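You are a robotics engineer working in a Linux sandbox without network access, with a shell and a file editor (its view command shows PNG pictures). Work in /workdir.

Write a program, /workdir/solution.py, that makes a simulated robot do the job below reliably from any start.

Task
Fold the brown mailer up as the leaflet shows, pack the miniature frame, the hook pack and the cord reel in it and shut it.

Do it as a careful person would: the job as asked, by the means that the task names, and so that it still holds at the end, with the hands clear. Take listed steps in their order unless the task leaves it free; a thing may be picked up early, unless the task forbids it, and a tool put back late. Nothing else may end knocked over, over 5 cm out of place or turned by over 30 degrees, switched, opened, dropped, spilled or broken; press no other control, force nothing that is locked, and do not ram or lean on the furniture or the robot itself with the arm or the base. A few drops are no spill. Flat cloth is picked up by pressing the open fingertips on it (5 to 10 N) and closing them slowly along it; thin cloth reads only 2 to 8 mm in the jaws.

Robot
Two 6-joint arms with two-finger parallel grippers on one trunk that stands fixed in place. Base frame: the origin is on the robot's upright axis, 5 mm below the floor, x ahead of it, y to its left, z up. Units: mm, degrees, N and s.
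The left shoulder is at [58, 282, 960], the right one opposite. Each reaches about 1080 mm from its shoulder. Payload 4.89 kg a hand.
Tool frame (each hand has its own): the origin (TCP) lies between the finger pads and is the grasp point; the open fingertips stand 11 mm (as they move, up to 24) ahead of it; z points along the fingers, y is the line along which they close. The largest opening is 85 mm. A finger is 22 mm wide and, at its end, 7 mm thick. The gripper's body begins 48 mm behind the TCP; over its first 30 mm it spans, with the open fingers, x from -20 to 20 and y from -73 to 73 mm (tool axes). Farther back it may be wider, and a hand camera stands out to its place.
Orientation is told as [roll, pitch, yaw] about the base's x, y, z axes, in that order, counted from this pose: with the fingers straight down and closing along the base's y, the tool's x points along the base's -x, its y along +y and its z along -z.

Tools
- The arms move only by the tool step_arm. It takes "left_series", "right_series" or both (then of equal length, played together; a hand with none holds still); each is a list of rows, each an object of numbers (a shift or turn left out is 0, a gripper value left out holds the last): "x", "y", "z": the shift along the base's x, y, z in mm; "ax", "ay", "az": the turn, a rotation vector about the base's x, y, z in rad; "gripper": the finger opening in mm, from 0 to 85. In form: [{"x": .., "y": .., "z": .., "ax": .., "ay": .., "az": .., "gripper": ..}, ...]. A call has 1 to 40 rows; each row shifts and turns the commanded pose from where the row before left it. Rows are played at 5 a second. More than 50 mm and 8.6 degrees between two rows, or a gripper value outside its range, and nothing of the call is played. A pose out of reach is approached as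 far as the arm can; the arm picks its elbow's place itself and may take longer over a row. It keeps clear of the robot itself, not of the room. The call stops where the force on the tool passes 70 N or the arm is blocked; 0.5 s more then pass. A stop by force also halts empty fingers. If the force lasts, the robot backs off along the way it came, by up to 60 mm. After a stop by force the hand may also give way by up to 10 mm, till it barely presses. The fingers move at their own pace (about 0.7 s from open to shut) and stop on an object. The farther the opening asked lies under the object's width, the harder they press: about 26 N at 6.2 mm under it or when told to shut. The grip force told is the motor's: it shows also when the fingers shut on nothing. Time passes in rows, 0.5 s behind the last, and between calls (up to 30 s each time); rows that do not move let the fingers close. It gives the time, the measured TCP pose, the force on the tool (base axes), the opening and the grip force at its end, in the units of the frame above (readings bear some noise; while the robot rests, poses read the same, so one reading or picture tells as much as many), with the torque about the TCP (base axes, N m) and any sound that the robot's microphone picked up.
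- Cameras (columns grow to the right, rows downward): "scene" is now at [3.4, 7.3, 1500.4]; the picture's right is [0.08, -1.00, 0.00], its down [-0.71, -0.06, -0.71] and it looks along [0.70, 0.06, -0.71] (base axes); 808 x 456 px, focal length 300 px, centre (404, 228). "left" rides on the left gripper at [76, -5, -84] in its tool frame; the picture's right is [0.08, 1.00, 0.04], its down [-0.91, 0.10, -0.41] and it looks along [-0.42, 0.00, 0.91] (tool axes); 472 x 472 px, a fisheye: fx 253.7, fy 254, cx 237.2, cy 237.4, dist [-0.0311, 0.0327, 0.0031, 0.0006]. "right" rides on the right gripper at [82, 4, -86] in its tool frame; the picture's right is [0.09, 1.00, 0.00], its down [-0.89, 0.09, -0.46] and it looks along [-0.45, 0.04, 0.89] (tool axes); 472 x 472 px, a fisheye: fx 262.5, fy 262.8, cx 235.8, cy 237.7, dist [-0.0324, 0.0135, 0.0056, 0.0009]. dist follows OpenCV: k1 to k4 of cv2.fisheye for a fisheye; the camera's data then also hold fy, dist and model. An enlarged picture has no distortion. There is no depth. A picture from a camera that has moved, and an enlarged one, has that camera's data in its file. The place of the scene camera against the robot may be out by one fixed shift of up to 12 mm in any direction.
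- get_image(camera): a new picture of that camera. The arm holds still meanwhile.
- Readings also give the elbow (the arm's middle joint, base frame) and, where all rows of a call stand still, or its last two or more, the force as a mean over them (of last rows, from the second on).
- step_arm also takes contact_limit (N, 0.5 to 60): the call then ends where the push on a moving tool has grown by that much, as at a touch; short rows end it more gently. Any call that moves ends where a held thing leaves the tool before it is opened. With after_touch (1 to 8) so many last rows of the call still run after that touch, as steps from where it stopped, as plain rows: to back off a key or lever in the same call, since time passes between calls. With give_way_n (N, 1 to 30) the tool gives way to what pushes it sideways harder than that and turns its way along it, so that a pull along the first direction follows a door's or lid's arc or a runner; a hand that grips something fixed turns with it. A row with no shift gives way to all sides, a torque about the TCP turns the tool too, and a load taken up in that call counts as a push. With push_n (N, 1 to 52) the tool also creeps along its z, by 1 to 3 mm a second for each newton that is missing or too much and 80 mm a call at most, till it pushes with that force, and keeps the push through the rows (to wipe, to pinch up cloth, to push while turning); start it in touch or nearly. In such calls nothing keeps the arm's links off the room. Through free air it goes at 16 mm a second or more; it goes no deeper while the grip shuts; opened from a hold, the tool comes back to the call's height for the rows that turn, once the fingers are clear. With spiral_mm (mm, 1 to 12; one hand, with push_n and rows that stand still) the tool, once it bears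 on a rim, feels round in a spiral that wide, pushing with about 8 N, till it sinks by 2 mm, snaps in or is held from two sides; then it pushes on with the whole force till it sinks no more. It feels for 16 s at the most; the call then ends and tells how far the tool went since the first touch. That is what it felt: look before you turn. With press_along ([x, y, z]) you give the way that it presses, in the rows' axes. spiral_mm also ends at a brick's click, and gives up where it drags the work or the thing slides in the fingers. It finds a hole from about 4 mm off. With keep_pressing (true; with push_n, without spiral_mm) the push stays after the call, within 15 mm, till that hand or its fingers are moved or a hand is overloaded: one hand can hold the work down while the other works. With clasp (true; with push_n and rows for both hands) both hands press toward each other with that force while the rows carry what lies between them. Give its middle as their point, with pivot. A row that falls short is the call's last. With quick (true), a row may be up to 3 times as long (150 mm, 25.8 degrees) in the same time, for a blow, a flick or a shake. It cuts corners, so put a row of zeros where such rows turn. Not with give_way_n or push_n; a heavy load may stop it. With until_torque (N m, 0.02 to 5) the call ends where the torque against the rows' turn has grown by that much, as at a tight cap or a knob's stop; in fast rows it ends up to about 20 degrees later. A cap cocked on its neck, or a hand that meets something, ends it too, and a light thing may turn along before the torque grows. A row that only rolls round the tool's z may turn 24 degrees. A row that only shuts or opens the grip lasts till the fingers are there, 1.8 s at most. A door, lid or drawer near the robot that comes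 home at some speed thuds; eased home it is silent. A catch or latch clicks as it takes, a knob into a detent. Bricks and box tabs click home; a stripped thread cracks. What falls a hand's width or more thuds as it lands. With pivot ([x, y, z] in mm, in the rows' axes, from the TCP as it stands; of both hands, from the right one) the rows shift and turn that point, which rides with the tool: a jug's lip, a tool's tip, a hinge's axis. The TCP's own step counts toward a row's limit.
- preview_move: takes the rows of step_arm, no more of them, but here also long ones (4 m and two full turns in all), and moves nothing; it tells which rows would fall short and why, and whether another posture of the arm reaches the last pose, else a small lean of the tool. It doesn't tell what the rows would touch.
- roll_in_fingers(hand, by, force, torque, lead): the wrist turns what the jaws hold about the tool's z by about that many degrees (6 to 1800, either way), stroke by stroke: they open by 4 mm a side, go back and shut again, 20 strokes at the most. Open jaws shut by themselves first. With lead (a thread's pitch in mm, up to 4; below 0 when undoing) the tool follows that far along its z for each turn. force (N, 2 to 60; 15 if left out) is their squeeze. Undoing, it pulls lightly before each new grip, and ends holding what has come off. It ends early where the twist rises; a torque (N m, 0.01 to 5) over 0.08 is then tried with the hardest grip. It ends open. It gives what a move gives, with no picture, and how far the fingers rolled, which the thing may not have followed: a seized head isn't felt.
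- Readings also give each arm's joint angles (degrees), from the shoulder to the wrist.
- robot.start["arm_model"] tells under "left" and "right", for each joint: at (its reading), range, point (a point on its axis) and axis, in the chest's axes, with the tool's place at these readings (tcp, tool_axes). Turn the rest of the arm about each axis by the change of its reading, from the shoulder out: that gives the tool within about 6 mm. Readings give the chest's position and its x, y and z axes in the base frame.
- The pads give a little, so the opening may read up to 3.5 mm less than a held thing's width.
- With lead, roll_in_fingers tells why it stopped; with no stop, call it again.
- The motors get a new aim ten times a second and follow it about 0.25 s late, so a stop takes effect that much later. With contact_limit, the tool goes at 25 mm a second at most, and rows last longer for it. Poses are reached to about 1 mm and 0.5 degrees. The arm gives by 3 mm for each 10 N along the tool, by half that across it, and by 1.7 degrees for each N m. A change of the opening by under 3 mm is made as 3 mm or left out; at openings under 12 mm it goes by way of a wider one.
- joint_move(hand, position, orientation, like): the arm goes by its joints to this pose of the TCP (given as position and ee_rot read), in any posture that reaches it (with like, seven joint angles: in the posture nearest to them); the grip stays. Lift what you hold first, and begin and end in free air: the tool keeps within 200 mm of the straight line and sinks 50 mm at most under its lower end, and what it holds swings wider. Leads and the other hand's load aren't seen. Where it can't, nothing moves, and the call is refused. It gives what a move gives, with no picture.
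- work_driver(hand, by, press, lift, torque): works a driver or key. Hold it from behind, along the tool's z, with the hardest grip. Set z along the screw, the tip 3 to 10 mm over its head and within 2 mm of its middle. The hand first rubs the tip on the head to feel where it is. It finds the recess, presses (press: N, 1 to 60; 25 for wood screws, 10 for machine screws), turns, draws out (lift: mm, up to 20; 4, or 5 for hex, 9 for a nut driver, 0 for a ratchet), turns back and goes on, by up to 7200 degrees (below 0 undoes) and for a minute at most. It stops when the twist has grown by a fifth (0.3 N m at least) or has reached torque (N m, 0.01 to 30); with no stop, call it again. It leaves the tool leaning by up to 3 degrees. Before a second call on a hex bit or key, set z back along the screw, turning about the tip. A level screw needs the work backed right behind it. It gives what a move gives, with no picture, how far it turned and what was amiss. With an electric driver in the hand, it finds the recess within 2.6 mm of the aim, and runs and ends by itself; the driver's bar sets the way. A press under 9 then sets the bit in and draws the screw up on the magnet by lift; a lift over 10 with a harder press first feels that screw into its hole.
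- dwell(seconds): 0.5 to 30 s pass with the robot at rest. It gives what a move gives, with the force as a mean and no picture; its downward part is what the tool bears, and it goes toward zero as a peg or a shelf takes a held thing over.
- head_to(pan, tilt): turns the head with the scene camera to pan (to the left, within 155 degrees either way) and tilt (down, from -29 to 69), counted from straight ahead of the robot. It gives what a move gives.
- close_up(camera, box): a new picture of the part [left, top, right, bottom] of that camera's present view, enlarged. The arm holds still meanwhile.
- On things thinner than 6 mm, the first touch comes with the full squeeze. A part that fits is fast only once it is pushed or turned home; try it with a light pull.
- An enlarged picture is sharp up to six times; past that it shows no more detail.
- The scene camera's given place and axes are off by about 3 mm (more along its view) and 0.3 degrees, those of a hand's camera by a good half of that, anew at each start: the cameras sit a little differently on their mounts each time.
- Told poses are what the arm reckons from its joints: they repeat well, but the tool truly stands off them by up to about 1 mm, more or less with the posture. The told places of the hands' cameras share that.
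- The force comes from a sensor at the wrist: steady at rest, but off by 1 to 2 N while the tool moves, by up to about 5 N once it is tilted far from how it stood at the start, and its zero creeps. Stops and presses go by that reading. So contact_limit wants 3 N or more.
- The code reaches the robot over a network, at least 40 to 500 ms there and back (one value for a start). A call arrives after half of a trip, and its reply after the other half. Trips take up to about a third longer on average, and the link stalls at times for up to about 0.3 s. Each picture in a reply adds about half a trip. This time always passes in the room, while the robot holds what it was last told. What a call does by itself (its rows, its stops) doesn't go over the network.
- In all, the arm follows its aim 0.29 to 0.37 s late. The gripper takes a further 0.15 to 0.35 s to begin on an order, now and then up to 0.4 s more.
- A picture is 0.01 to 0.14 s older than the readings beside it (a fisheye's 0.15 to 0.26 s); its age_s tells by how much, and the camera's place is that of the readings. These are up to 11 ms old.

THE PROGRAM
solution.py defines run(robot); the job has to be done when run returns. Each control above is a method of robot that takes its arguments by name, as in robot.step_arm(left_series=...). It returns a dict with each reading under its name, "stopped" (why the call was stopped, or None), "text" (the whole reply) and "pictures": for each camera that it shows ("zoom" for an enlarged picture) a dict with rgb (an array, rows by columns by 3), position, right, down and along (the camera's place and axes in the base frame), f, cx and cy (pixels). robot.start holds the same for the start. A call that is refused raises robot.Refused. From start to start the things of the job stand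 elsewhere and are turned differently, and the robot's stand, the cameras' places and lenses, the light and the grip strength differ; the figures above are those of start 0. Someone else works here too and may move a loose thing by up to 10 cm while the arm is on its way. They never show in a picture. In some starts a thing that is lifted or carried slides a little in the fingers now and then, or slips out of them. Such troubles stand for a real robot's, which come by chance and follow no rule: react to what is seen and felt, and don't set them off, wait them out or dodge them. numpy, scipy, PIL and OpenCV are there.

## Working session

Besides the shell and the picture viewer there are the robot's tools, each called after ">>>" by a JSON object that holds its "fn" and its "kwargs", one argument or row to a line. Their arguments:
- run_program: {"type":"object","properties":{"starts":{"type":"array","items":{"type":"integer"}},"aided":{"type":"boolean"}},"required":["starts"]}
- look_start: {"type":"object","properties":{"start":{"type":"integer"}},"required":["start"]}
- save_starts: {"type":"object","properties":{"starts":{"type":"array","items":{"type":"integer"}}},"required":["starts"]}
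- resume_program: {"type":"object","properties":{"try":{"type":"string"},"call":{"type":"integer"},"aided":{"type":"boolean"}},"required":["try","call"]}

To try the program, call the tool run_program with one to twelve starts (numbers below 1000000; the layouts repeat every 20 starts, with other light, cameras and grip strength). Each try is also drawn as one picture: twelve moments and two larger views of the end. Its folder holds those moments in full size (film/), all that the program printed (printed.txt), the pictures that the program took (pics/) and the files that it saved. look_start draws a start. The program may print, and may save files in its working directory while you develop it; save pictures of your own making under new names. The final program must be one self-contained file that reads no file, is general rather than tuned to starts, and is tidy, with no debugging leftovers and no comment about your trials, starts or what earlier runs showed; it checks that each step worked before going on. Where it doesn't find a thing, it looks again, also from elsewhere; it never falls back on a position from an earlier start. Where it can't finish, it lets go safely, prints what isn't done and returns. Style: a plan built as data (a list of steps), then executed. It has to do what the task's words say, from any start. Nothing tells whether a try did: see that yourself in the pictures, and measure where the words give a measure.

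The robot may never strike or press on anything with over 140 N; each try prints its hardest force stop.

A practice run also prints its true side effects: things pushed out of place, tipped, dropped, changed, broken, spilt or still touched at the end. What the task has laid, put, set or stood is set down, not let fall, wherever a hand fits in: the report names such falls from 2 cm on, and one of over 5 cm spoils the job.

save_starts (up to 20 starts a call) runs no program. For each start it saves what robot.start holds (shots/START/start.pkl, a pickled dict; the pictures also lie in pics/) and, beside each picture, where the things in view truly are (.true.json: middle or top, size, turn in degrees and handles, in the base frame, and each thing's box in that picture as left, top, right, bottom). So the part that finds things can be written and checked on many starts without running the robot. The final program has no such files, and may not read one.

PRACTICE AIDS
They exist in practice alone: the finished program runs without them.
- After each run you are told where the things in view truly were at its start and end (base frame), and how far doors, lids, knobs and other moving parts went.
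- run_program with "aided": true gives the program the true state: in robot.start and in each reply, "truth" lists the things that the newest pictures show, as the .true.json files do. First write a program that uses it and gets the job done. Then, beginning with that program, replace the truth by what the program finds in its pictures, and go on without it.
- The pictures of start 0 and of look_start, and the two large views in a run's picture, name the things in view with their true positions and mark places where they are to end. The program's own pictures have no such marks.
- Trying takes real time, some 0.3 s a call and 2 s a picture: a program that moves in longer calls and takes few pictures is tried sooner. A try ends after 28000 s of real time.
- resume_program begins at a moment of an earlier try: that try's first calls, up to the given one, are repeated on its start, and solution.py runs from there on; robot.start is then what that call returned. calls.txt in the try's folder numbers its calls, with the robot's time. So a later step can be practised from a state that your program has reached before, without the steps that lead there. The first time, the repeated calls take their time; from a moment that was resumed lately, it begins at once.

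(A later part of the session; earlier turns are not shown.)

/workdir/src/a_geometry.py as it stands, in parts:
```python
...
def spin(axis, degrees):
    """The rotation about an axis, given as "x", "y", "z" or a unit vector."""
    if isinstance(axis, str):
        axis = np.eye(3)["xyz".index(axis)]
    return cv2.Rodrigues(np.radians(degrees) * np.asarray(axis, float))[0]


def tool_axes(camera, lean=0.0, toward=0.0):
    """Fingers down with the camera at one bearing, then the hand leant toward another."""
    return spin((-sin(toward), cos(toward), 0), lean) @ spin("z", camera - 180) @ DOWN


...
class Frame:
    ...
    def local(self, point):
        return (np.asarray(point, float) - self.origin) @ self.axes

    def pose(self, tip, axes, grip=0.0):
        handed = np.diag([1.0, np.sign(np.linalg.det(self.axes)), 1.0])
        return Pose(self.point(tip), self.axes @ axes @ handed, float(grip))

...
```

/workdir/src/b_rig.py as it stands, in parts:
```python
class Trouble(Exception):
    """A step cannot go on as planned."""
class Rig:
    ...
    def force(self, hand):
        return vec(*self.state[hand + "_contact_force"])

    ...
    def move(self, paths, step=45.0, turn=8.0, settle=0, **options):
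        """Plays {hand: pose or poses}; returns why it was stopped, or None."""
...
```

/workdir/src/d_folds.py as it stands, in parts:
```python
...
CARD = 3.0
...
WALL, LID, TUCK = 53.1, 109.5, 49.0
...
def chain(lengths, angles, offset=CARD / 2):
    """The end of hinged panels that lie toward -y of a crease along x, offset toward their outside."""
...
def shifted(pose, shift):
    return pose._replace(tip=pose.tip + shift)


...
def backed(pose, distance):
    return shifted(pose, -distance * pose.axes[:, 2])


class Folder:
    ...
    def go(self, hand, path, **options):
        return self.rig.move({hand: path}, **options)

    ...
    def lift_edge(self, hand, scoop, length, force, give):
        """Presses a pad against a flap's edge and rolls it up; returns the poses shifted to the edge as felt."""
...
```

```bash
cd /workdir && cat src/d_folds.py dev/xlib.py dev/e1.py dev/b.sh dev/l.sh dev/m.py
```

```text
# The blank, in its own frame: x to its right, y toward the lid, z up from the table.
CARD = 3.0
HALF_X, HALF_Y = 88.2, 56.4
EAR_X, WING_X = 85.0, 77.0
WALL, LID, TUCK = 53.1, 109.5, 49.0
WALL_TOP, INNER = 6.8, 52.0


def chain(lengths, angles, offset=CARD / 2):
    """The end of hinged panels that lie toward -y of a crease along x, offset toward their outside."""
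    point, slope = vec(0, 0, CARD / 2), 0.0
    for length, angle in zip(lengths, angles):
        slope += angle
        point += length * vec(0, -cos(slope), sin(slope))
    return point - offset * vec(0, sin(slope), cos(slope))


class Scoop:
    """Poses that bring a corner of the outer finger's pad to a flap, in the frame of its crease."""

    def __init__(self, crease, camera):
        self.crease, self.camera = crease, camera

    def __call__(self, point, roll, lean, yaw=0.0, grip=OPEN, corner=-11.0):
        turn = spin("x", lean) @ spin("y", roll) @ spin("z", yaw)
        return self.crease.pose(point - turn @ vec(corner, -grip / 2, 0), turn @ tool_axes(self.camera), grip)


def shifted(pose, shift):
    return pose._replace(tip=pose.tip + shift)


def raised(pose, height):
    return shifted(pose, vec(0, 0, height))


def backed(pose, distance):
    return shifted(pose, -distance * pose.axes[:, 2])


class Folder:
    def __init__(self, rig):
        self.rig = rig

    def own(self, hand):
        """The mailer's frame, mirrored so that +x is the side of this hand."""
        return self.box.side(1 if hand == "right" else -1)

    def go(self, hand, path, **options):
        return self.rig.move({hand: path}, **options)

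    def rest_pose(self, hand):
        return self.own(hand).pose((170, -60, 170), tool_axes(290, 10, 0), self.rig.aim[hand].grip)

    def hold(self, hand, pose):
        self.go(hand, [raised(pose, 90), pose])
        self.go(hand, pose, settle=7, push_n=30, keep_pressing=True, press_along=[0, 0, -1])

    def let_go(self, hand):
        self.go(hand, raised(self.rig.aim[hand], 100), step=25)
        self.rig.aim[hand] = self.rig.pose(hand, self.rig.aim[hand].grip)
        self.go(hand, self.rest_pose(hand))

    def lift_edge(self, hand, scoop, length, force, give):
        """Presses a pad against a flap's edge and rolls it up; returns the poses shifted to the edge as felt."""
        rig, crease = self.rig, scoop.crease
        above = scoop(vec(0, -length - 7, 4), 0, 3, -5)
        self.go(hand, [raised(above, 90), above], settle=3)
        unloaded = rig.force(hand)
        self.go(hand, raised(above, -8), step=1.2, contact_limit=3)
        height = 4 + rig.pose(hand).tip[2] - above.tip[2]
        for advance in np.arange(-2.4, 9, 1.2):
            self.go(hand, scoop(vec(0, advance - length, height), 0, 3, -5), step=2, settle=3)
            _, push, bearing = (rig.force(hand) - unloaded) @ crease.axes
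            if -push - max(bearing, 0) > force:
                break
        else:
            raise Trouble("the edge was not felt")
        log('edge', round(advance, 1), round(height, 1), round(push, 1))
        felt = Scoop(crease.moved((0, advance - (-push - force - 1) / 2, height)), scoop.camera)
        stages = [(3.4, 0, 6, 3, -5), (6.7, 0, 16, 6, -4), (10, 0.4, 25, 10, -2), (16, 0.6, 25, 15, 0), (25, 1, 25, 20, 0)]
        self.go(hand, [felt(chain([length + share * give], [np.degrees(np.arcsin(lift / length))]), *turn)
                       for lift, share, *turn in stages], turn=4)
        return felt

    def raise_back(self, hand):
        rig = self.rig
        crease = self.own(hand).side(-1).moved((0, HALF_Y, 0), 180)
        scoop = self.lift_edge(hand, Scoop(crease, 0), WALL + LID + TUCK, 2.5, 2)
        self.go(hand, [scoop(chain((WALL, LID, TUCK + 2), (min(10, 0.7 * lid), lid, 4)), 25, min(40, 20 + lid / 2))
                       for lid in (10, 20, 30, 40, 50)], step=15)
        self.go(hand, [scoop(chain((WALL, LID, TUCK - depth), (10, 50, 2)), roll, 40, grip=grip)
                       for roll, depth, grip in ((12, 10, OPEN), (0, 20, OPEN), (0, 20, 60), (0, 20, 35), (0, 20, 15), (0, 20, 0))],
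                step=8, settle=4)
        hinge = crease.point((0, 0, CARD / 2))
        outward = rig.aim[hand].tip - hinge
        if not self.go(hand, shifted(rig.aim[hand], 18 * outward / np.linalg.norm(outward)), step=1, contact_limit=4):
            raise Trouble("the lid was not caught")
        held = rig.aim[hand]
        _, y, z = crease.local(held.tip)
        slope = np.degrees(np.arctan2(z - CARD / 2, -y))

        def carried(angle):
            return crease.pose(chain([np.hypot(y, z - CARD / 2)], [angle], 0) + (11, 0, 0),
                               spin("x", 90 - min(angle, 112)) @ tool_axes(0))
        self.go(hand, [carried(angle) for angle in np.linspace(slope, 112, 8)], step=15)
        self.go(hand, [carried(angle) for angle in (102, 92, 82, 72)], step=20)
        free = carried(72)._replace(grip=40)
        self.go(hand, [free, free, free, backed(free, 70)], step=20)

    def set_back(self, hand, top=162):
        crease = self.own(hand).side(-1).moved((0, HALF_Y, 0), 180)

        def behind(angle, radius, lean=30):
            return crease.pose(chain([radius], [angle], CARD / 2 + 8 * min(1, abs(150 - angle) / 50)), spin("x", lean) @ tool_axes(0))
        self.go(hand, [raised(behind(52, 190), 80), behind(52, 190)])
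        self.go(hand, [behind(angle, 190) for angle in (68, 84, 100)] + [behind(100, 42)], step=15)
        self.go(hand, [behind(angle, 42) for angle in np.linspace(112, top, 6)], step=5, settle=25)
        self.go(hand, [behind(120, 42), behind(90, 42, 35), behind(75, 42, 35), behind(70, 120, 25), behind(70, 260, 15)], step=25)
        self.go(hand, [self.own(hand).pose((190, 60, 250), tool_axes(340)), self.rest_pose(hand)])

    def raise_front(self, hand, top=158):
        crease = self.own(hand).moved((20, -HALF_Y, 0))
        scoop = Scoop(crease, 180)
        felt = self.lift_edge(hand, scoop, WALL + 0.5, 4, 2)
        self.go(hand, [felt(chain([WALL + 3], [angle]), 25, lean) for angle, lean in ((40, 25), (55, 30), (70, 30))], step=8)

        def on_face(angle):
            return scoop(chain([40], [angle]) + (20, 0, 0), 25, 40, corner=11)
        self.go(hand, [on_face(angle) for angle in np.linspace(90, top, 6)], step=6, settle=25)
        self.go(hand, [on_face(120), on_face(90), on_face(70), backed(on_face(70), 70)], step=20)

    def fold_ear(self, hand, end, top=165):
        side = self.own(hand)
        hinge = Frame(side.point((EAR_X, HALF_Y * end, 0)), side.axes @ np.diag([1.0, -end, 1.0]))
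        axes = tool_axes(270, 40, 12) if end < 0 else tool_axes(90, 42, 30)

        def beside(angle, radius, height):
            normal = vec(sin(angle), -cos(angle), 0)
            offset = 11 * abs(normal @ axes[:, 0]) + 9 * abs(normal @ axes[:, 1]) + CARD / 2
            return hinge.pose(vec(radius * cos(angle), radius * sin(angle), height) + offset * normal, axes)
        self.go(hand, [hinge.pose((80, 50, 85), axes), hinge.pose((80, -38, 70), axes), hinge.pose((50, -38, 30), axes)])
        stages = [(0, 48, 28), (20, 47, 24), (40, 45, 19), (60, 43, 14), (80, 42, 11), (100, 42, 11), (120, 42, 11), (140, 42, 11), (top, 42, 11)]
        self.go(hand, [beside(*stage) for stage in stages], step=8, settle=25)
        self.go(hand, [beside(145, 40, 11), beside(125, 37, 11), beside(100, 35, 11), raised(beside(95, 35, 11), 70)], step=15)

    def right_walls(self, hand):
        side = self.own(hand)
        axes = tool_axes(270, 40, 0)
        self.go(hand, [side.pose(tip, axes) for tip in ((160, 0, 105), (160, 110, 105), (112, 110, 105))])
        self.go(hand, [side.pose(tip, axes) for tip in ((112, 70, 105), (112, 90, 105), (160, 90, 105))], step=10)
        axes = tool_axes(270, 25, -60)
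        self.go(hand, [side.pose(tip, axes) for tip in ((160, -20, 105), (60, -95, 80), (60, -95, 42))])
        self.go(hand, [side.pose(tip, axes) for tip in ((60, -66, 42), (60, -85, 42), (60, -85, 90))], step=8)

    def raise_side(self, hand):
        scoop = Scoop(self.own(hand).moved((HALF_X, 11, 0), 90).side(-1), 0)
        felt = self.lift_edge(hand, scoop, WALL + WALL_TOP + INNER, 2.5, 2)
        self.go(hand, [felt(chain((WALL, WALL_TOP, INNER + give), (angle, 8, 6)), 25, 32)
                       for angle, give in ((15, 2), (30, 2), (45, 2), (55, 0))], step=15)
        self.go(hand, [scoop(chain([radius], [angle]), roll, 42)
                       for angle, radius, roll in ((72, 95, 15), (85, 70, 5), (90, 44, 0), (93, 44, 0))], step=12, settle=20)
        self.go(hand, [scoop(chain([radius], [angle]), 0, 42) for angle, radius in ((85, 70), (70, 100), (60, 125), (60, 140))], step=20)

    def roll_side(self, hand):
        crease = self.own(hand).moved((HALF_X, 0, 0), 90).side(-1)

        def inner_pad(outer, top, inner, radius, lean, grip, offset=CARD / 2):
            point = chain((WALL, WALL_TOP, radius), (outer, top, inner), offset)
            return crease.pose(point - spin("x", lean) @ vec(0, grip / 2, 0), spin("x", lean) @ tool_axes(0), grip)
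        start = inner_pad(42, 5, 0, 40, 40, 0, 12)
        self.go(hand, [raised(start, 70), start])
        stages = [(70, 8, 5, 40, 40, 0, 9), (85, 20, 10, 38, 30, 0, 9), (88, 40, 15, 36, 20, 50, 7), (88, 65, 20, 34, 15, 58, 3),
                  (90, 80, 30, 34, 10, 52), (90, 85, 40, 34, 8, 42), (90, 90, 55, 34, 4, 32), (90, 90, 70, 34, 0, 22),
                  (90, 90, 82, 34, 0, 15), (90, 90, 90, 34, 0, 9), (90, 90, 98, 34, 0, 0)]
        for part in (stages[:4], stages[4:7], stages[7:9], stages[9:10], stages[10:]):
            self.go(hand, [inner_pad(*stage) for stage in part for _ in range(3)], step=8)
        self.go(hand, raised(self.rig.aim[hand], -4), settle=3)
        self.go(hand, self.rig.pose(hand)._replace(grip=24), settle=4)
        self.go(hand, raised(self.rig.aim[hand], 70))

import pickle,inspect
LOG=open('log.txt','w')
def log(*a):
    print(*a,file=LOG); LOG.flush()
SHORT={'front wall':'F','back wall':'B','lid':'lid','tuck flap':'tuck','left front ear':'eLF','right front ear':'eRF','left back ear':'eLB','right back ear':'eRB','left outer wall':'oL','right outer wall':'oR','left wall top':'tL','right wall top':'tR','left inner wall':'iL','right inner wall':'iR','left lid wing':'wL','right lid wing':'wR'}
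class X(Rig):
    def __init__(s,robot):
        if 'left_position' not in robot.start or not robot.start.get('truth'): robot.start.update(robot.dwell(seconds=0.5))
        Rig.__init__(s,robot); s.shown={}
        for h in HANDS:
            if s.state[h+'_finger_force']>5 or s.aim[h].grip<1.5: s.aim[h]=s.pose(h,0.)
        s.truth={t['name']:t for t in robot.start.get('truth') or []}
        s.true_frame()
    def true_frame(s):
        m=s.truth['brown mailer']; o=np.array(m['centre'],float); o[2]=getattr(s,'z',None) or m['foot_top_z'][0]-.3; s.z=o[2]; s.F=Frame(o,spin('z',m['yaw'])); return s.F
    def call(s,control,**a):
        r=Rig.call(s,control,**a)
        t={t['name']:t for t in r.get('truth') or []}; s.truth.update(t)
        ang=''
        for k,v in SHORT.items():
            q=t.get('brown mailer '+k)
            if q and abs(q['now']-s.shown.get(v,0))>0.9: s.shown[v]=q['now']; ang+=f" {v}={q['now']:.0f}"
        m=t.get('brown mailer'); f=lambda v:' '.join(f'{a:.0f}' for a in v)
        ms=''
        if m:
            now=np.r_[m['centre'],m['yaw']*1.3,m['tilt']*.8]
            if abs(now-s.shown.get('m',0)).max()>1.2: s.shown['m']=now; ms=f" box({f(s.F.local(m['centre']))} y{m['yaw']:.0f} t{m['tilt']})"
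        extra=[l[:80] for l in r['text'].split('\n') if not l.startswith(('left_','right_','time_s','chest','head pan','left joints','right joints','taken')) and 'times; it' not in l]
        hs=''.join(f" {h[0].upper()}({f(s.F.local(s.pose(h).tip))}|{f(s.force(h)@s.F.axes)}|{s.width(h):.0f})" for h in HANDS if h+'_series' in a)
        tag=next(fr.function for fr in inspect.stack(0)[1:] if fr.function not in('move','go'))
        if ang or ms or extra or tag!='lift_edge': log(f"[{s.robot._n-1}] {tag}{hs}{ang}{ms} {extra or ''}".replace('-0 ','0 ').replace('-0|','0|'))
        return r
    def snap(s,name,c=(0,40,30),half=200):
        cam=s.robot.start.get('pictures',{}).get('scene') or getattr(s,'cam',None)
        if cam is None: cam=s.cam=s.robot.get_image(camera='scene')['pictures']['scene']
        P=s.F.point(c)-cam['position']; z=P@cam['along']
        x=cam['f']*(P@cam['right'])/z+cam['cx']; y=cam['f']*(P@cam['down'])/z+cam['cy']; d=cam['f']*half/z
        r=s.call('close_up',camera='scene',box=[int(x-d),int(y-d*.7),int(x+d),int(y+d*.7)])
        cv2.imwrite(name+'.png',r['pictures']['zoom']['rgb'][:,:,::-1])
    def hand_pic(s,h,name):
        r=s.call('get_image',camera=h); cv2.imwrite(name+'.png',r['pictures'][h]['rgb'][:,:,::-1])
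def run(robot):
    x=X(robot); j=Folder(x); L,R=HANDS
    def loc(): j.box=x.true_frame()
    loc()
    x.move({h:j.rest_pose(h) for h in HANDS})
    j.hold(R,j.box.pose((0,0,12),tool_axes(0,48,270)))
    j.raise_back(L); j.set_back(L); j.let_go(R); loc()
    j.hold(L,j.box.pose((-30,8,9),tool_axes(270,20,180))); loc()
    j.raise_front(R); loc(); j.fold_ear(R,-1); j.fold_ear(R,1); j.go(R,j.rest_pose(R)); j.let_go(L); loc()
    j.hold(R,j.box.pose((40,-2,11),tool_axes(0,22,0))); loc()
    j.fold_ear(L,-1); j.fold_ear(L,1); j.right_walls(L); x.snap('a',(0,0,40),170)
    j.raise_side(L); loc(); j.roll_side(L); x.snap('b',(0,0,40),170)
#!/bin/bash
cd /workdir; cat src/a_geometry.py src/b_rig.py src/d_folds.py dev/xlib.py dev/e1.py > solution.py
#!/bin/bash
cd /workdir; d=$(ls -d runs/* | tail -1); sed -E 's/the force on the tool changed by as much.*//' $d/log.txt
#!/usr/bin/env python3
"""montage: m.py [-c cols] [-s scale] files... -> dev/m.png (names relative to the last run allowed)"""
import sys,glob,os,cv2,numpy as np
a=sys.argv[1:]; cols=2; sc=1.0
while a and a[0] in('-c','-s'):
    if a[0]=='-c': cols=int(a[1])
    else: sc=float(a[1])
    a=a[2:]
last=sorted(glob.glob('/workdir/runs/*'))[-1]
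fs=[]
for f in a: fs+=sorted(glob.glob(f)) or sorted(glob.glob(last+'/'+f+'.png'))
ims=[]
for f in fs:
    im=cv2.resize(cv2.imread(f),None,fx=sc,fy=sc,interpolation=cv2.INTER_AREA)
    im=(255*(im/255.)**0.75).astype('u1')
    cv2.putText(im,(os.path.basename(os.path.dirname(f))[-9:]+'/' if len(set(map(os.path.dirname,fs)))>1 else '')+os.path.basename(f)[:-4],(3,14),0,0.5,(0,255,255),1); ims.append(im)
h=max(i.shape[0] for i in ims); w=max(i.shape[1] for i in ims); cols=min(cols,len(ims))
W=np.zeros((h*((len(ims)+cols-1)//cols),w*cols,3),'u1')
for k,i in enumerate(ims): W[k//cols*h:k//cols*h+i.shape[0],k%cols*w:k%cols*w+i.shape[1]]=i
cv2.imwrite('/workdir/dev/m.png',W)
```

View /workdir/start0/pics/000_scene.png

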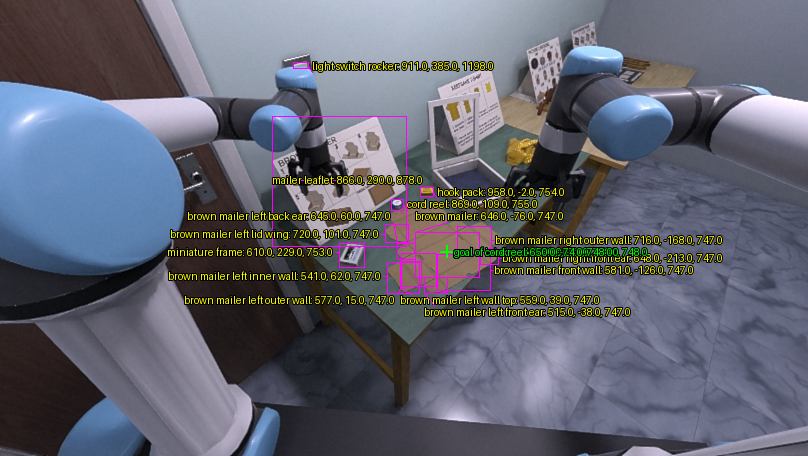

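View /workdir/dev/leaf.png

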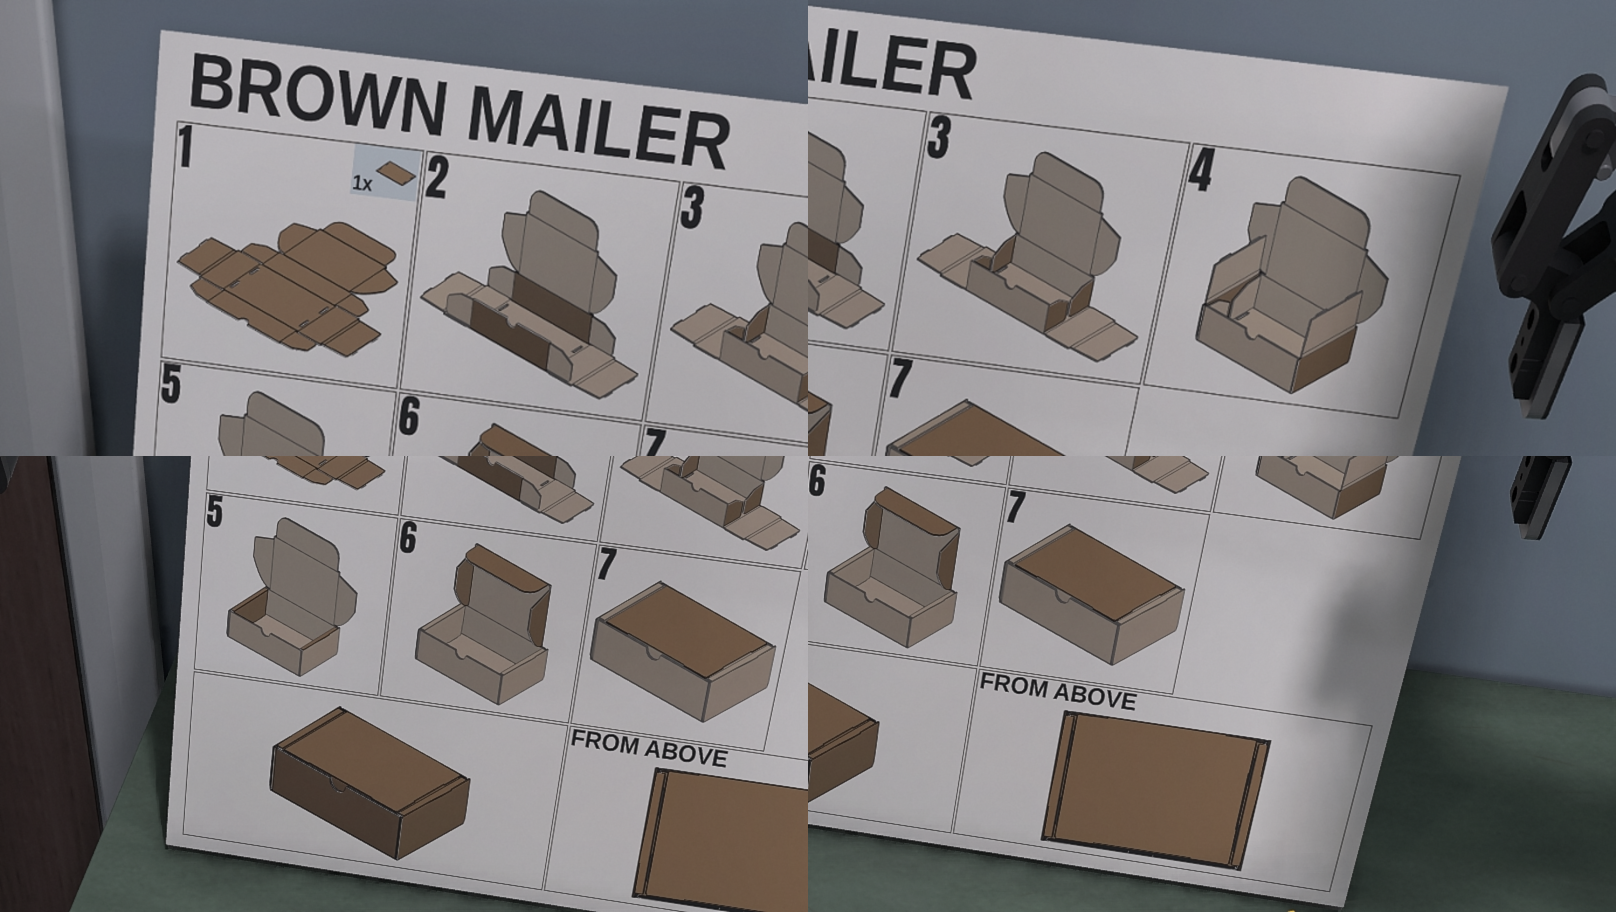

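```bash
cd /workdir && cat dev/e_back2.py dev/e_front.py; ls runs; cat runs/024*/log.txt | cut -c1-200 | tail -50
```

```text
def run(robot):
    x=X(robot,[530,49,749,-65]); F=x.F
    S=F.moved((0,56.4,0),180)
    def at(a,r,lean,off=8): return S.pose(chain((r,),(a,),1.5+off),spin('x',lean)@tool_axes(0),0)
    x.go('behind',left=[up(at(58,195,30),65),at(58,195,30)])
    x.go('push',left=[at(80,190,30),at(100,190,30)],step=20)
    for r in (150,100,60,42): x.go(f'r{r}',left=at(100,r,30),step=12)
    for a in (115,125,135,142,148,154):
        x.go(f'a{a}',left=at(a,42,30,7.5*sin(abs(150-a))),step=8,settle=2)
        if np.linalg.norm(x.force('left'))>22: break
    x.wait(5); x.snap('a',(0,40,80),260)
    x.go('back',left=[at(120,42,30),at(90,42,35),at(75,42,35),at(70,120,25),at(70,230,20)],step=25)
    x.snap('b',(0,40,80),260)
def run(robot):
    x=X(robot,[530,49,749,-65]); F=x.F
    x.go('swap',right=[back(x.aim['right'],60),F.pose((100,-150,150),tool_axes(270),85)],left=[up(x.aim['left'],30),F.pose((-60,0,245),tool_axes(270,20,180))])
    hp=F.pose((-30,6,9),tool_axes(270,20,180))
    x.go('hold',left=[up(hp,60),hp]); x.press('left')
    S=F.moved((20,-56.4,0)); L=53.6
    S2=scoop(x,'right',S,180,L,3,1)
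    for a,lean,d in [(40,25,0),(55,30,0),(70,30,0)]:
        x.go(f'a{a}',right=scoop_pose(S2,180,arc(a,L-d),25,lean,0),step=10)
    def face(a,r=40,lean=40):
        T=spin('x',lean)@spin('y',25)
        return S.pose(arc(a,r,20)-T@vec(11,-42.5,0),T@tool_axes(180),85)
    for a in (90,110,130,145,154): x.go(f'a{a}',right=face(a),step=10)
    x.wait(4)
    x.go('rel',right=[face(120),face(90),face(70),back(face(70),70)],step=20)
    ear(x,'right',F,-1); ear(x,'right',F,1)
    x.snap('b',(0,0,40),170); x.hand_pic('left','l')
002_start16
003_start2
004_start2
005_start2
006_start2
007_start2
008_start2
009_start2
010_start2
011_start2
012_start2
013_start2
015_start2
016_start2
017_start2
018_start2
019_start2
020_start2
021_start2
022_start2
023_start2
024_start2
025_start2
026_start2
[1] over R(166.8 -4.1 6.8|1 -0 -0|85) F=80 B=76 eLF=-14 eRF=72 eLB=-3 eRB=91 box(-0 -1 2 y-63 t0) 
[2] touch R(166.7 -3.8 1.8|-0 -0 -0|85) ['stopped in row 7 (right hand): the force on the tool changed by as much as was a']
[3] edge R(164.0 -3.5 1.9|-0 -1 -1|85) 
[4] edge R(163.2 -3.3 1.8|1 -1 0|85) 
[5] edge R(161.3 -3.6 1.9|0 -0 0|85) 
[6] edge R(160.0 -3.4 1.7|0 -1 1|85) 
[7] edge R(159.3 -3.5 2.2|-0 -1 0|85) eRF=73 
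[8] edge R(158.1 -3.2 1.7|0 0 1|85) eRF=74 
[9] edge R(157.4 -3.1 1.8|3 0 2|85) eRF=76 
[10] edge R(157.1 -3.1 2.0|6 -1 0|85) 
edge at 6.0 table at -0.4 [ 0.8 -5.5  0.6]
[11] lift R(157.0 -2.7 3.8|5 3 -1|85) eRF=77 oR=1 tR=1 
[12] lift R(156.2 -1.3 6.6|4 3 -0|85) tR=2 iR=2 
[13] lift R(155.6 0.8 11.7|8 2 -1|85) oR=3 
[14] lift R(155.7 1.8 22.3|5 2 -0|85) oR=4 tR=4 iR=3 
[15] lift R(155.0 2.0 35.4|3 0 -1|85) oR=8 tR=5 iR=5 
[16] a15 R(151.6 1.9 62.1|2 -1 -2|85) oR=14 tR=10 iR=9 
[17] a30 R(136.6 1.7 88.2|2 -0 -2|85) oR=30 
[18] a45 R(115.7 1.1 109.9|2 -1 -2|85) oR=46 tR=9 iR=8 wR=-1 
[19] a55 R(98.4 1.3 119.3|2 1 -1|85) eRF=81 oR=57 
[20] a72,95 R(84.5 0.6 116.3|3 -0 -0|85) eRF=84 oR=67 tR=8 iR=6 
[21] a85,70 R(64.3 0.5 98.5|2 -1 -1|85) eRF=88 oR=83 tR=4 iR=3 
[22] a90,44 R(58.9 0.3 74.2|2 -2 0|85) eRF=89 oR=88 tR=1 iR=1 
[23] a93,44 R(56.4 0.8 73.5|3 -4 0|85) eRF=90 oR=90 
[24] dwell box(0 0 2 y-63 t0) 
[25] rel R(128.1 0.9 150.0|0 -1 -2|85) lid=-9 
[26] behind R(166.7 0.6 68.4|1 -2 -1|0) oR=50 
[27] roll(70, 8, 5) R(121.8 0.5 96.7|1 -2 -0|0) oR=73 tR=2 
[28] roll(85, 20, 10) R(83.3 0.5 99.0|2 -2 -1|0) eRF=91 oR=91 tR=7 iR=6 
[29] roll(88, 40, 15) R(85.4 0.9 78.9|1 -1 3|50) eRF=110 eRB=102 oR=93 tR=26 iR=14 
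[30] roll(88, 65, 20) R(78.6 0.6 57.5|0 0 3|59) eRF=104 oR=93 tR=61 
[32] close_up 
[33] roll(90, 80, 30) R(75.2 1.1 42.6|0 -1 4|52) B=77 eRF=106 eRB=104 tR=58 iR=49 
[34] roll(90, 85, 40) R(73.3 1.3 34.0|-0 0 2|42) eRF=99 eRB=98 tR=53 iR=72 
[35] close_up oR=92 
[36] roll(90, 90, 55) R(76.4 1.2 28.6|-2 0 6|32) eRF=93 eRB=94 oR=91 tR=49 iR=93 
[37] roll(90, 90, 70) R(78.1 0.9 26.0|-3 -0 9|25) eRF=89 eRB=89 oR=89 tR=47 iR=106 
[38] close_up 
[39] roll(90, 90, 82) R(79.9 0.8 24.8|-7 0 10|20) B=78 tR=46 iR=114 
[40] roll(90, 90, 90) R(82.7 1.2 22.9|-4 0 8|14) B=79 oR=90 tR=48 iR=121 
[41] roll(90, 90, 98) R(85.0 0.9 21.5|1 1 4|9) F=81 B=81 eRB=90 tR=57 iR=123 
[42] get_image 
```

```bash
cd /workdir && cut -c1-150 runs/020*/log.txt | tail -24; cut -c1-150 runs/021*/log.txt; cut -c1-150 runs/022*/log.txt | tail -42; cut -c1-150 runs/025*/log.txt
```

```text
[10] lift L(-9.8 223.3 23.1|3 5 0|85) B=2 lid=2 
[11] lift L(-9.8 223.6 34.9|1 3 -0|85) B=4 lid=4 
[12] l10 L(-10.1 218.9 69.0|3 4 0|85) B=8 lid=9 tuck=2 
[13] l20 L(-10.5 204.3 108.8|2 3 0|85) B=14 lid=15 tuck=4 
[14] l30 L(-10.8 189.4 133.6|3 1 -1|85) B=18 lid=20 
[15] l40 L(-10.6 171.6 156.3|1 1 -1|85) B=25 lid=22 
[16] l50 L(-10.3 148.9 172.2|3 1 -0|85) B=33 
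[17] deep L(-11.5 144.9 160.4|2 1 0|85) lid=21 tuck=3 
[18] deep L(-11.7 139.4 149.1|1 1 -0|85) lid=20 tuck=2 
[19] deep L(-11.0 148.9 140.2|1 -1 -2|60) B=34 lid=18 
[20] deep L(-11.1 158.3 132.1|1 -0 -1|36) 
[21] deep L(-11.2 165.7 125.7|1 -0 -2|15) 
[22] pinch L(-10.8 171.0 121.8|3 0 -0|3) B=34 lid=18 tuck=6 
[23] pull(25, 38, 65) L(-11.4 157.1 134.4|4 -4 -8|3) B=42 lid=16 tuck=7 box(0 1 2 y-65 t0) 
[24] pull(45, 33, 78) L(-11.7 116.5 160.9|3 -4 -13|3) F=2 B=59 lid=12 tuck=5 box(0 1 4 y-64 t2) 
[25] pull(70, 32, 100) L(-11.1 47.0 175.2|5 2 -13|3) F=3 B=82 lid=11 tuck=3 box(-0 1 5 y-64 t3) 
[26] pull(90, 32, 110) L(-10.5 -8.0 164.7|9 6 -11|3) F=4 B=103 lid=9 tuck=-6 box(-1 0 6 y-64 t4) 
[27] pull(100, 32, 112) L(-10.3 -31.7 152.4|7 10 -11|3) B=113 lid=7 tuck=-12 oL=1 box(0 0 6 y-65 t4) 
[28] pull(110, 32, 115) L(-10.3 -50.9 141.0|7 20 2|3) F=5 B=119 lid=9 tuck=-16 oR=1 box(-0 -1 7 y-65 t5) 
[29] dwell F=4 box(-0 -1 6 y-65 t4) 
[30] close_up 
[31] back L(-11.5 82.7 176.3|3 -3 -16|3) B=72 lid=6 tuck=4 
[32] open L(-11.6 84.2 226.8|1 -0 -0|50) F=1 B=65 lid=8 tuck=-2 box(-0 -1 2 y-65 t0) 
[33] close_up 
[1] behind L(0.5 168.2 162.0|1 -1 -0|0) F=1 B=65 lid=8 tuck=-2 oL=1 oR=1 box(-0 -1 2 y-65 t0) 
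[2] push L(0.5 33.4 190.5|1 1 -1|0) B=92 lid=10 box(0 0 2 y-65 t0) 
[3] r150 L(0.6 40.6 151.6|1 -0 2|0) 
[4] r100 L(0.7 48.9 101.8|1 1 0|0) 
[5] r60 L(0.9 56.0 62.9|1 1 0|0) B=94 
[6] r42 L(0.8 59.4 45.5|1 1 0|0) lid=9 
[7] a115 L(0.8 44.8 42.6|1 3 -1|0) B=111 
[8] a125 L(0.8 38.0 39.4|0 3 0|0) B=120 
[9] a135 L(1.0 32.0 35.9|-0 7 1|0) B=128 lid=-2 
[10] a142 L(0.5 28.2 32.8|-1 6 6|0) B=134 lid=-12 oR=0 
[11] a148 L(0.9 26.5 31.1|-1 9 10|0) B=137 lid=-17 eLB=-5 eRB=-5 
[12] a154 L(0.9 24.2 28.5|-3 8 15|0) B=141 lid=-23 eLB=-13 eRB=-13 
[13] dwell B=142 lid=-24 eLB=-16 eRB=-16 
[15] close_up 
[16] back L(0.9 144.5 215.0|1 -0 -1|0) B=81 lid=-9 eLB=-3 eRB=-3 
[17] close_up 
[6] edge R(35.5 -74.9 1.8|1 0 3|85) ['stopped in row 4 (right hand): the force on the tool changed by as much as was a']
edge at -6.2 table at -0.3
[7] lift R(35.6 -74.1 1.8|6 -8 5|85) 
[8] lift R(35.1 -73.6 3.0|4 -7 3|85) F=2 
[9] lift R(32.7 -73.0 6.8|2 -6 5|85) F=6 
[10] lift R(30.1 -72.6 11.7|4 -10 6|85) F=7 
[11] lift R(30.0 -72.4 18.8|5 -9 -3|85) F=10 box(1 -6 2 y-65 t0) 
[12] lift R(30.4 -70.9 31.9|4 -8 -3|85) F=21 
[13] a40 R(30.2 -66.3 46.8|5 -8 -0|85) F=35 
[14] a55 R(29.4 -57.6 59.1|3 -4 -1|85) F=51 
[15] a70 R(29.5 -44.5 66.0|1 -4 -1|85) F=67 
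[16] a90 R(29.5 -30.1 72.0|1 -4 2|85) F=93 
[17] a110 R(29.3 -15.8 69.0|3 -3 -0|85) F=114 
[18] a130 R(29.2 -3.7 62.7|2 -4 -1|85) F=133 
[19] a145 R(29.3 1.2 57.6|2 -11 7|85) F=142 eLF=-13 eRF=-13 box(1 -6 2 y-64 t0) 
[20] a154 R(28.9 3.6 53.7|2 -12 9|85) F=146 eLF=-25 eRF=-25 box(1 -4 2 y-64 t0) 
[21] dwell F=148 eLF=-32 eRF=-32 
[22] rel R(58.8 -82.7 117.4|2 2 -1|85) F=86 eLF=-14 eRF=-14 
[23] to ear R(112.5 -93.6 29.2|0 -2 0|0) 
[24] e0 R(128.9 -69.3 27.3|0 -3 0|0) eRF=7 
[25] e30 R(130.2 -46.8 20.8|1 -3 -0|0) F=89 eRF=32 
[26] e60 R(116.9 -25.6 13.8|1 -3 -0|0) F=90 eRF=60 
[27] e90 R(92.8 -13.9 11.6|1 -2 -0|0) eRF=89 
[28] e120 R(73.3 -13.4 11.2|2 -1 0|0) F=89 eRF=116 
[29] e140 R(60.2 -18.2 11.7|1 -1 -0|0) F=86 eRF=135 
[30] e162 R(48.7 -29.8 11.0|1 -1 -0|0) F=83 eRF=155 
[31] dwell F=82 
[33] close_up 
[34] rel R(163.5 -13.1 72.7|0 -2 -0|0) eRF=90 
[35] to ear R(113.0 92.8 29.1|2 1 0|0) B=69 eRB=-0 wR=-1 box(1 -3 2 y-63 t0) 
[36] e0 R(128.4 69.3 27.3|1 1 -1|0) B=85 eRB=13 
[37] e30 R(130.3 47.5 20.6|1 1 -1|0) B=87 eRB=32 
[38] e60 R(117.7 26.8 13.6|1 1 -1|0) eRB=59 
[39] e90 R(93.8 14.3 11.1|2 0 -0|0) B=86 eRB=88 
[40] e120 R(72.2 14.6 10.6|3 -0 -1|0) B=85 eRF=92 eRB=115 
[41] e140 R(59.5 20.0 11.1|2 0 -1|0) B=82 eRF=91 eRB=135 
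[42] e162 R(47.9 31.5 11.4|1 -0 0|0) B=76 eRF=90 eRB=156 
[43] dwell 
[44] close_up 
[45] rel R(160.5 -2.9 70.4|1 -1 -1|0) F=80 eRF=72 
[46] close_up 
[47] get_image 
[1] down R(85.2 0.8 21.4|1 -1 9|9) F=81 B=81 eLF=-14 eRF=90 eLB=-3 eRB=90 oR=90 tR=57 iR=122 box(0 0 2 y-63 t0) 
[2] down R(85.2 0.9 21.3|1 -3 16|9) tR=58 
[3] down R(85.2 0.9 21.3|1 -4 20|9) iR=121 
[4] down R(85.2 1.0 21.2|1 -6 29|9) tR=59 iR=120 
[5] down R(85.2 1.0 21.1|1 -7 33|9) 
[6] down R(85.2 1.0 21.0|1 -9 36|9) tR=60 iR=120 
[7] open R(84.7 0.7 20.1|-2 -1 -0|30) oR=89 tR=52 iR=110 
[8] up R(84.7 0.6 89.6|-1 0 0|30) eRF=87 eRB=87 oR=53 tR=31 iR=71 wR=-1 
[10] close_up 
```

```bash
cd /workdir && python3 - <<'E'
import re
p='src/d_folds.py'; s=open(p).read()
s=s.replace('''    def go(self, hand, path, **options):
        return self.rig.move({hand: path}, **options)
''','''    def go(self, hand, path, **options):
        stopped = self.rig.move({hand: path}, **options)
        if stopped and "contact_limit" not in options:
            raise Trouble(stopped)
        return stopped
''')
a=s.index('        outward = rig.aim[hand].tip - hinge'); b=s.index('    def set_back')
s=s[:a]+'''        outward = rig.aim[hand].tip - hinge
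        outward /= np.linalg.norm(outward)
        slack = rig.force(hand)
        for _ in range(12):
            self.go(hand, shifted(rig.aim[hand], 1.5 * outward), settle=2)
            if (slack - rig.force(hand)) @ outward > 5:
                break
        else:
            raise Trouble("the lid was not caught")
        _, y, z = crease.local(rig.aim[hand].tip)
        slope = np.degrees(np.arctan2(z - CARD / 2, -y))

        def carried(angle):
            return crease.pose(chain([np.hypot(y, z - CARD / 2) + 2], [angle], 0) + (11, 0, 0),
                               spin("x", 90 - min(angle, 115)) @ tool_axes(0))
        self.go(hand, [carried(angle) for angle in np.linspace(slope, 123, 8)], step=15, settle=18)
        self.go(hand, [carried(angle) for angle in (110, 97, 85)], step=20)
        free = carried(85)._replace(grip=50)
        self.go(hand, [free, free, free, backed(free, 70)], step=20)

'''+s[b:]
s=s.replace("felt = self.lift_edge(hand, scoop, WALL + 0.5, 4, 2)","felt = self.lift_edge(hand, scoop, WALL + 0.5, 4, 0)")
s=s.replace("felt(chain([WALL + 3], [angle]), 25, lean)","felt(chain([WALL + 0.5], [angle]), 25, lean)")
open(p,'w').write(s)
p='dev/xlib.py'; s=open(p).read()
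s=s.replace("and 'times; it' not in l]","and 'times; it' not in l and 'so far' not in l]")
open(p,'w').write(s)
E
dev/b.sh
```

```text
(no output)
```

>>> {"fn": "run_program", "kwargs": {
  "starts": [2],
  "aided": true
}}

```text
start 2: the program ran to its end; ended at 254 s after 87 calls; force stops 0; side effects: mailer is still touched; picture: runs/027_start2/film.png
truly, at the start (base frame, mm): brown mailer middle [530.0, 49.0, 751.0], turned -65.0 degrees; miniature frame middle [613.0, 271.0, 757.0], turned -90.0 degrees; brown mailer inside top [534.0, 51.0, 752.0], turned -65.0 degrees; hook pack middle [934.0, -1.0, 758.0], turned -151.0 degrees; cord reel middle [673.0, -167.0, 758.0], turned 129.0 degrees; light switch rocker middle [902.0, 379.0, 1202.0], turned to 7.0 degrees (shut -7.0, open 7.0); brown mailer right inner wall middle [605.0, -109.0, 751.0], turned to 0.0 degrees (shut 90.0, open 0.0); brown mailer right wall top middle [592.0, -82.0, 751.0], turned to 0.0 degrees (shut 90.0, open 0.0); mailer leaflet middle [852.0, 287.0, 882.0], turned -43.0 degrees; brown mailer right outer wall middle [579.0, -55.0, 751.0], turned to -0.0 degrees (shut 90.0, open 0.0); brown mailer right back ear middle [651.0, -16.0, 751.0], turned to 0.0 degrees (shut 90.0, open 0.0); brown mailer right front ear middle [503.0, -85.0, 751.0], turned to -0.0 degrees (shut 90.0, open 0.0); brown mailer left lid wing middle [639.0, 206.0, 751.0], turned to 0.0 degrees (shut 90.0, open 0.0); brown mailer right lid wing middle [721.0, 32.0, 751.0], turned to 0.0 degrees (shut 90.0, open 0.0); brown mailer left back ear middle [557.0, 183.0, 751.0], turned to 0.0 degrees (shut 90.0, open 0.0); door lever middle [626.0, 685.0, 1030.0], turned to -0.0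 degrees (shut 0.0, open 40.0)
truly, at the end (base frame, mm): brown mailer middle [534.0, 50.0, 751.0], turned -63.0 degrees; miniature frame middle [613.0, 271.0, 757.0], turned -90.0 degrees; brown mailer inside top [538.0, 51.0, 752.0], turned -63.0 degrees; hook pack middle [934.0, -1.0, 758.0], turned -151.0 degrees; cord reel middle [673.0, -167.0, 758.0], turned 129.0 degrees; brown mailer right back ear middle [603.0, -9.0, 779.0], turned to 93.2 degrees (shut 90.0, open 0.0); brown mailer right outer wall middle [586.0, -53.0, 751.0], turned to 0.1 degrees (shut 90.0, open 0.0); brown mailer left lid wing middle [562.0, 171.0, 857.0], turned to 1.5 degrees (shut 90.0, open 0.0); brown mailer back wall middle [587.0, 76.0, 777.0], turned to 83.5 degrees (shut 90.0, open 0.0); brown mailer left inner wall middle [470.0, 177.0, 800.0], turned to 1.1 degrees (shut 90.0, open 0.0); brown mailer left back ear middle [527.0, 141.0, 779.0], turned to 90.9 degrees (shut 90.0, open 0.0); brown mailer front wall middle [460.0, 13.0, 751.0], turned to 0.0 degrees (shut 90.0, open 0.0); brown mailer right wall top middle [599.0, -80.0, 751.0], turned to -0.0 degrees (shut 90.0, open 0.0); brown mailer right front ear middle [510.0, -85.0, 751.0], turned to 0.0 degrees (shut 90.0, open 0.0); brown mailer left wall top middle [472.0, 174.0, 771.0], turned to 64.7 degrees (shut 90.0, open 0.0); brown mailer left outer wall middle [483.0, 151.0, 759.0], turned to 18.1 degrees (shut 90.0, open 0.0)
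truly, parts that move: light switch rocker turns from -7 (shut) to 7 (open) degrees: 7 at the start, 7 to 7 on the way, 7 at the end; brown mailer right inner wall turns from 90 (shut) to 0 (open) degrees: 0 at the start, 0 to 0 on the way, -0 at the end; brown mailer right wall top turns from 90 (shut) to 0 (open) degrees: 0 at the start, 0 to 0 on the way, -0 at the end; brown mailer right outer wall turns from 90 (shut) to 0 (open) degrees: -0 at the start, -0 to 0.6 on the way, 0.1 at the end; brown mailer right back ear turns from 90 (shut) to 0 (open) degrees: 0 at the start, -31.1 to 159 on the way, 93.2 at the end; brown mailer right front ear turns from 90 (shut) to 0 (open) degrees: -0 at the start, -0 to -0 on the way, 0 at the end; brown mailer left lid wing turns from 90 (shut) to 0 (open) degrees: 0 at the start, 0 to 1.5 on the way, 1.5 at the end; brown mailer right lid wing turns from 90 (shut) to 0 (open) degrees: 0 at the start, -0.8 to 0 on the way, -0.8 at the end
```

```bash
cd /workdir && dev/l.sh | cut -c1-170
```

```text
[1] run L(-170 -60 170|1 0 1|85) R(169 -60 170|0 0 -1|85) box(0 0 2 y-65 t0) 
[2] hold R(-1 1 11|2 2 -1|0) 
[3] hold R(-1 1 7|2 -1 30|0) 
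[5] lift_edge L(-15 233 3|1 0 1|85) ['stopped in row 7 (left hand): 
edge 3.6 0.8 -4.6
[12] lift_edge L(-10 224 36|1 0 -1|85) B=4 lid=3 
[13] raise_back L(-11 149 175|2 2 0|85) B=33 lid=22 tuck=4 
[14] raise_back L(-12 175 131|2 1 -1|3) B=36 lid=16 tuck=-2 
[15] raise_back L(-12 175 131|0 -2 0|3) 
[16] raise_back L(-12 175 131|2 -4 -3|3) B=38 lid=14 
[17] raise_back L(-12 176 131|1 -6 -4|3) lid=13 
[18] raise_back L(-11 -41 155|0 9 -10|3) F=2 B=116 lid=7 tuck=-10 box(0 -1 4 y-65 t2) 
[19] raise_back L(-11 73 183|3 -2 -13|3) B=79 lid=5 tuck=-1 
[20] raise_back L(-11 78 253|0 0 0|50) B=62 lid=7 box(0 0 2 y-65 t0) 
[21] set_back L(0 182 145|1 0 0|0) 
[22] set_back L(0 59 45|1 1 1|0) B=95 lid=8 tuck=0 
[23] set_back L(-1 23 24|-1 10 17|0) F=1 B=148 lid=-33 eLB=-31 eRB=-31 
[24] set_back L(0 155 243|0 -1 -1|0) B=83 lid=-13 eLB=-13 eRB=-13 
[25] set_back L(-170 -60 170|1 0 1|0) 
[26] let_go R(-1 0 92|1 2 -2|0) 
[27] let_go R(170 -60 171|0 -1 0|0) 
[28] hold L(-30 8 9|1 0 1|0) 
[29] hold L(-30 8 3|-4 -6 30|0) 
[31] lift_edge R(34 -76 2|2 0 1|85) ['stopped in row 6 (right hand): 
edge 2.4 0.2 -5.1
[37] lift_edge R(30 -61 36|1 0 -1|85) F=0 B=82 box(0 3 2 y-64 t0) 
[38] raise_front R(30 -34 69|1 0 -1|85) 
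[39] raise_front R(30 10 49|1 0 -1|85) 
[40] raise_front R(60 -83 117|2 1 -2|85) 
[41] fold_ear R(135 -94 30|0 -2 0|0) 
[42] fold_ear R(48 -33 11|0 -2 -1|0) 
[43] fold_ear R(48 -33 11|0 -2 -1|0) 
[44] fold_ear R(90 -21 81|0 -2 -2|0) 
[45] fold_ear R(135 95 30|1 0 -1|0) 
[46] fold_ear R(48 34 11|2 -1 0|0) B=77 eRB=159 
[47] fold_ear R(48 34 11|2 -1 0|0) 
[48] fold_ear R(91 21 81|1 0 0|0) eRB=93 
[49] run R(170 -59 170|1 -1 0|0) 
[50] let_go L(-31 5 91|1 -1 0|0) 
[51] let_go L(-170 -60 169|1 0 0|0) 
[52] hold R(40 -2 11|0 -1 0|0) 
[53] hold R(40 -2 6|-1 -10 30|0) 
[54] fold_ear L(-135 -93 30|1 -1 1|0) 
[55] fold_ear L(-47 -31 11|1 0 1|0) 
[56] fold_ear L(-47 -31 11|1 0 1|0) 
[57] fold_ear L(-90 -20 81|1 -1 1|0) 
[58] fold_ear L(-135 96 30|1 -1 2|0) 
[59] fold_ear L(-47 35 11|0 -2 2|0) eLB=161 
[60] fold_ear L(-47 35 11|1 -2 2|0) 
[61] fold_ear L(-91 22 80|1 -2 1|0) eLB=95 
[62] right_walls L(-112 111 105|0 -1 1|0) B=79 
[63] right_walls L(-160 91 105|2 -1 1|0) B=84 lid=-12 wL=2 
[64] right_walls L(-60 -94 42|1 -1 2|0) 
[65] right_walls L(-60 -84 90|1 0 1|0) 
[66] snap 
edge 2.4 -2.0 -6.4
[74] lift_edge L(-158 2 35|-3 -1 2|85) oL=5 tL=4 iL=3 
[75] raise_side L(-103 2 116|-1 0 3|85) oL=38 tL=35 iL=14 box(0 1 2 y-63 t0) 
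[76] raise_side L(-57 1 75|-2 -1 7|85) B=86 eLB=137 oL=40 tL=114 iL=8 
[77] raise_side L(-128 1 151|2 -1 1|85) B=83 iL=1 
[78] roll_side L(-168 1 64|1 -1 2|0) eLB=95 oL=18 tL=65 
[79] roll_side L(-78 2 57|1 0 1|58) 
[80] roll_side L(-76 2 27|1 0 1|32) 
[81] roll_side L(-82 1 22|1 0 0|15) 
[82] roll_side L(-84 2 21|1 0 0|8) eLB=93 
[83] roll_side L(-84 1 21|0 -3 2|3) eLB=90 
[84] roll_side L(-84 1 20|-1 -7 11|3) eLB=91 
[85] roll_side L(-84 3 21|0 0 0|24) 
[86] roll_side L(-84 2 91|1 0 0|24) 
[87] snap 
```

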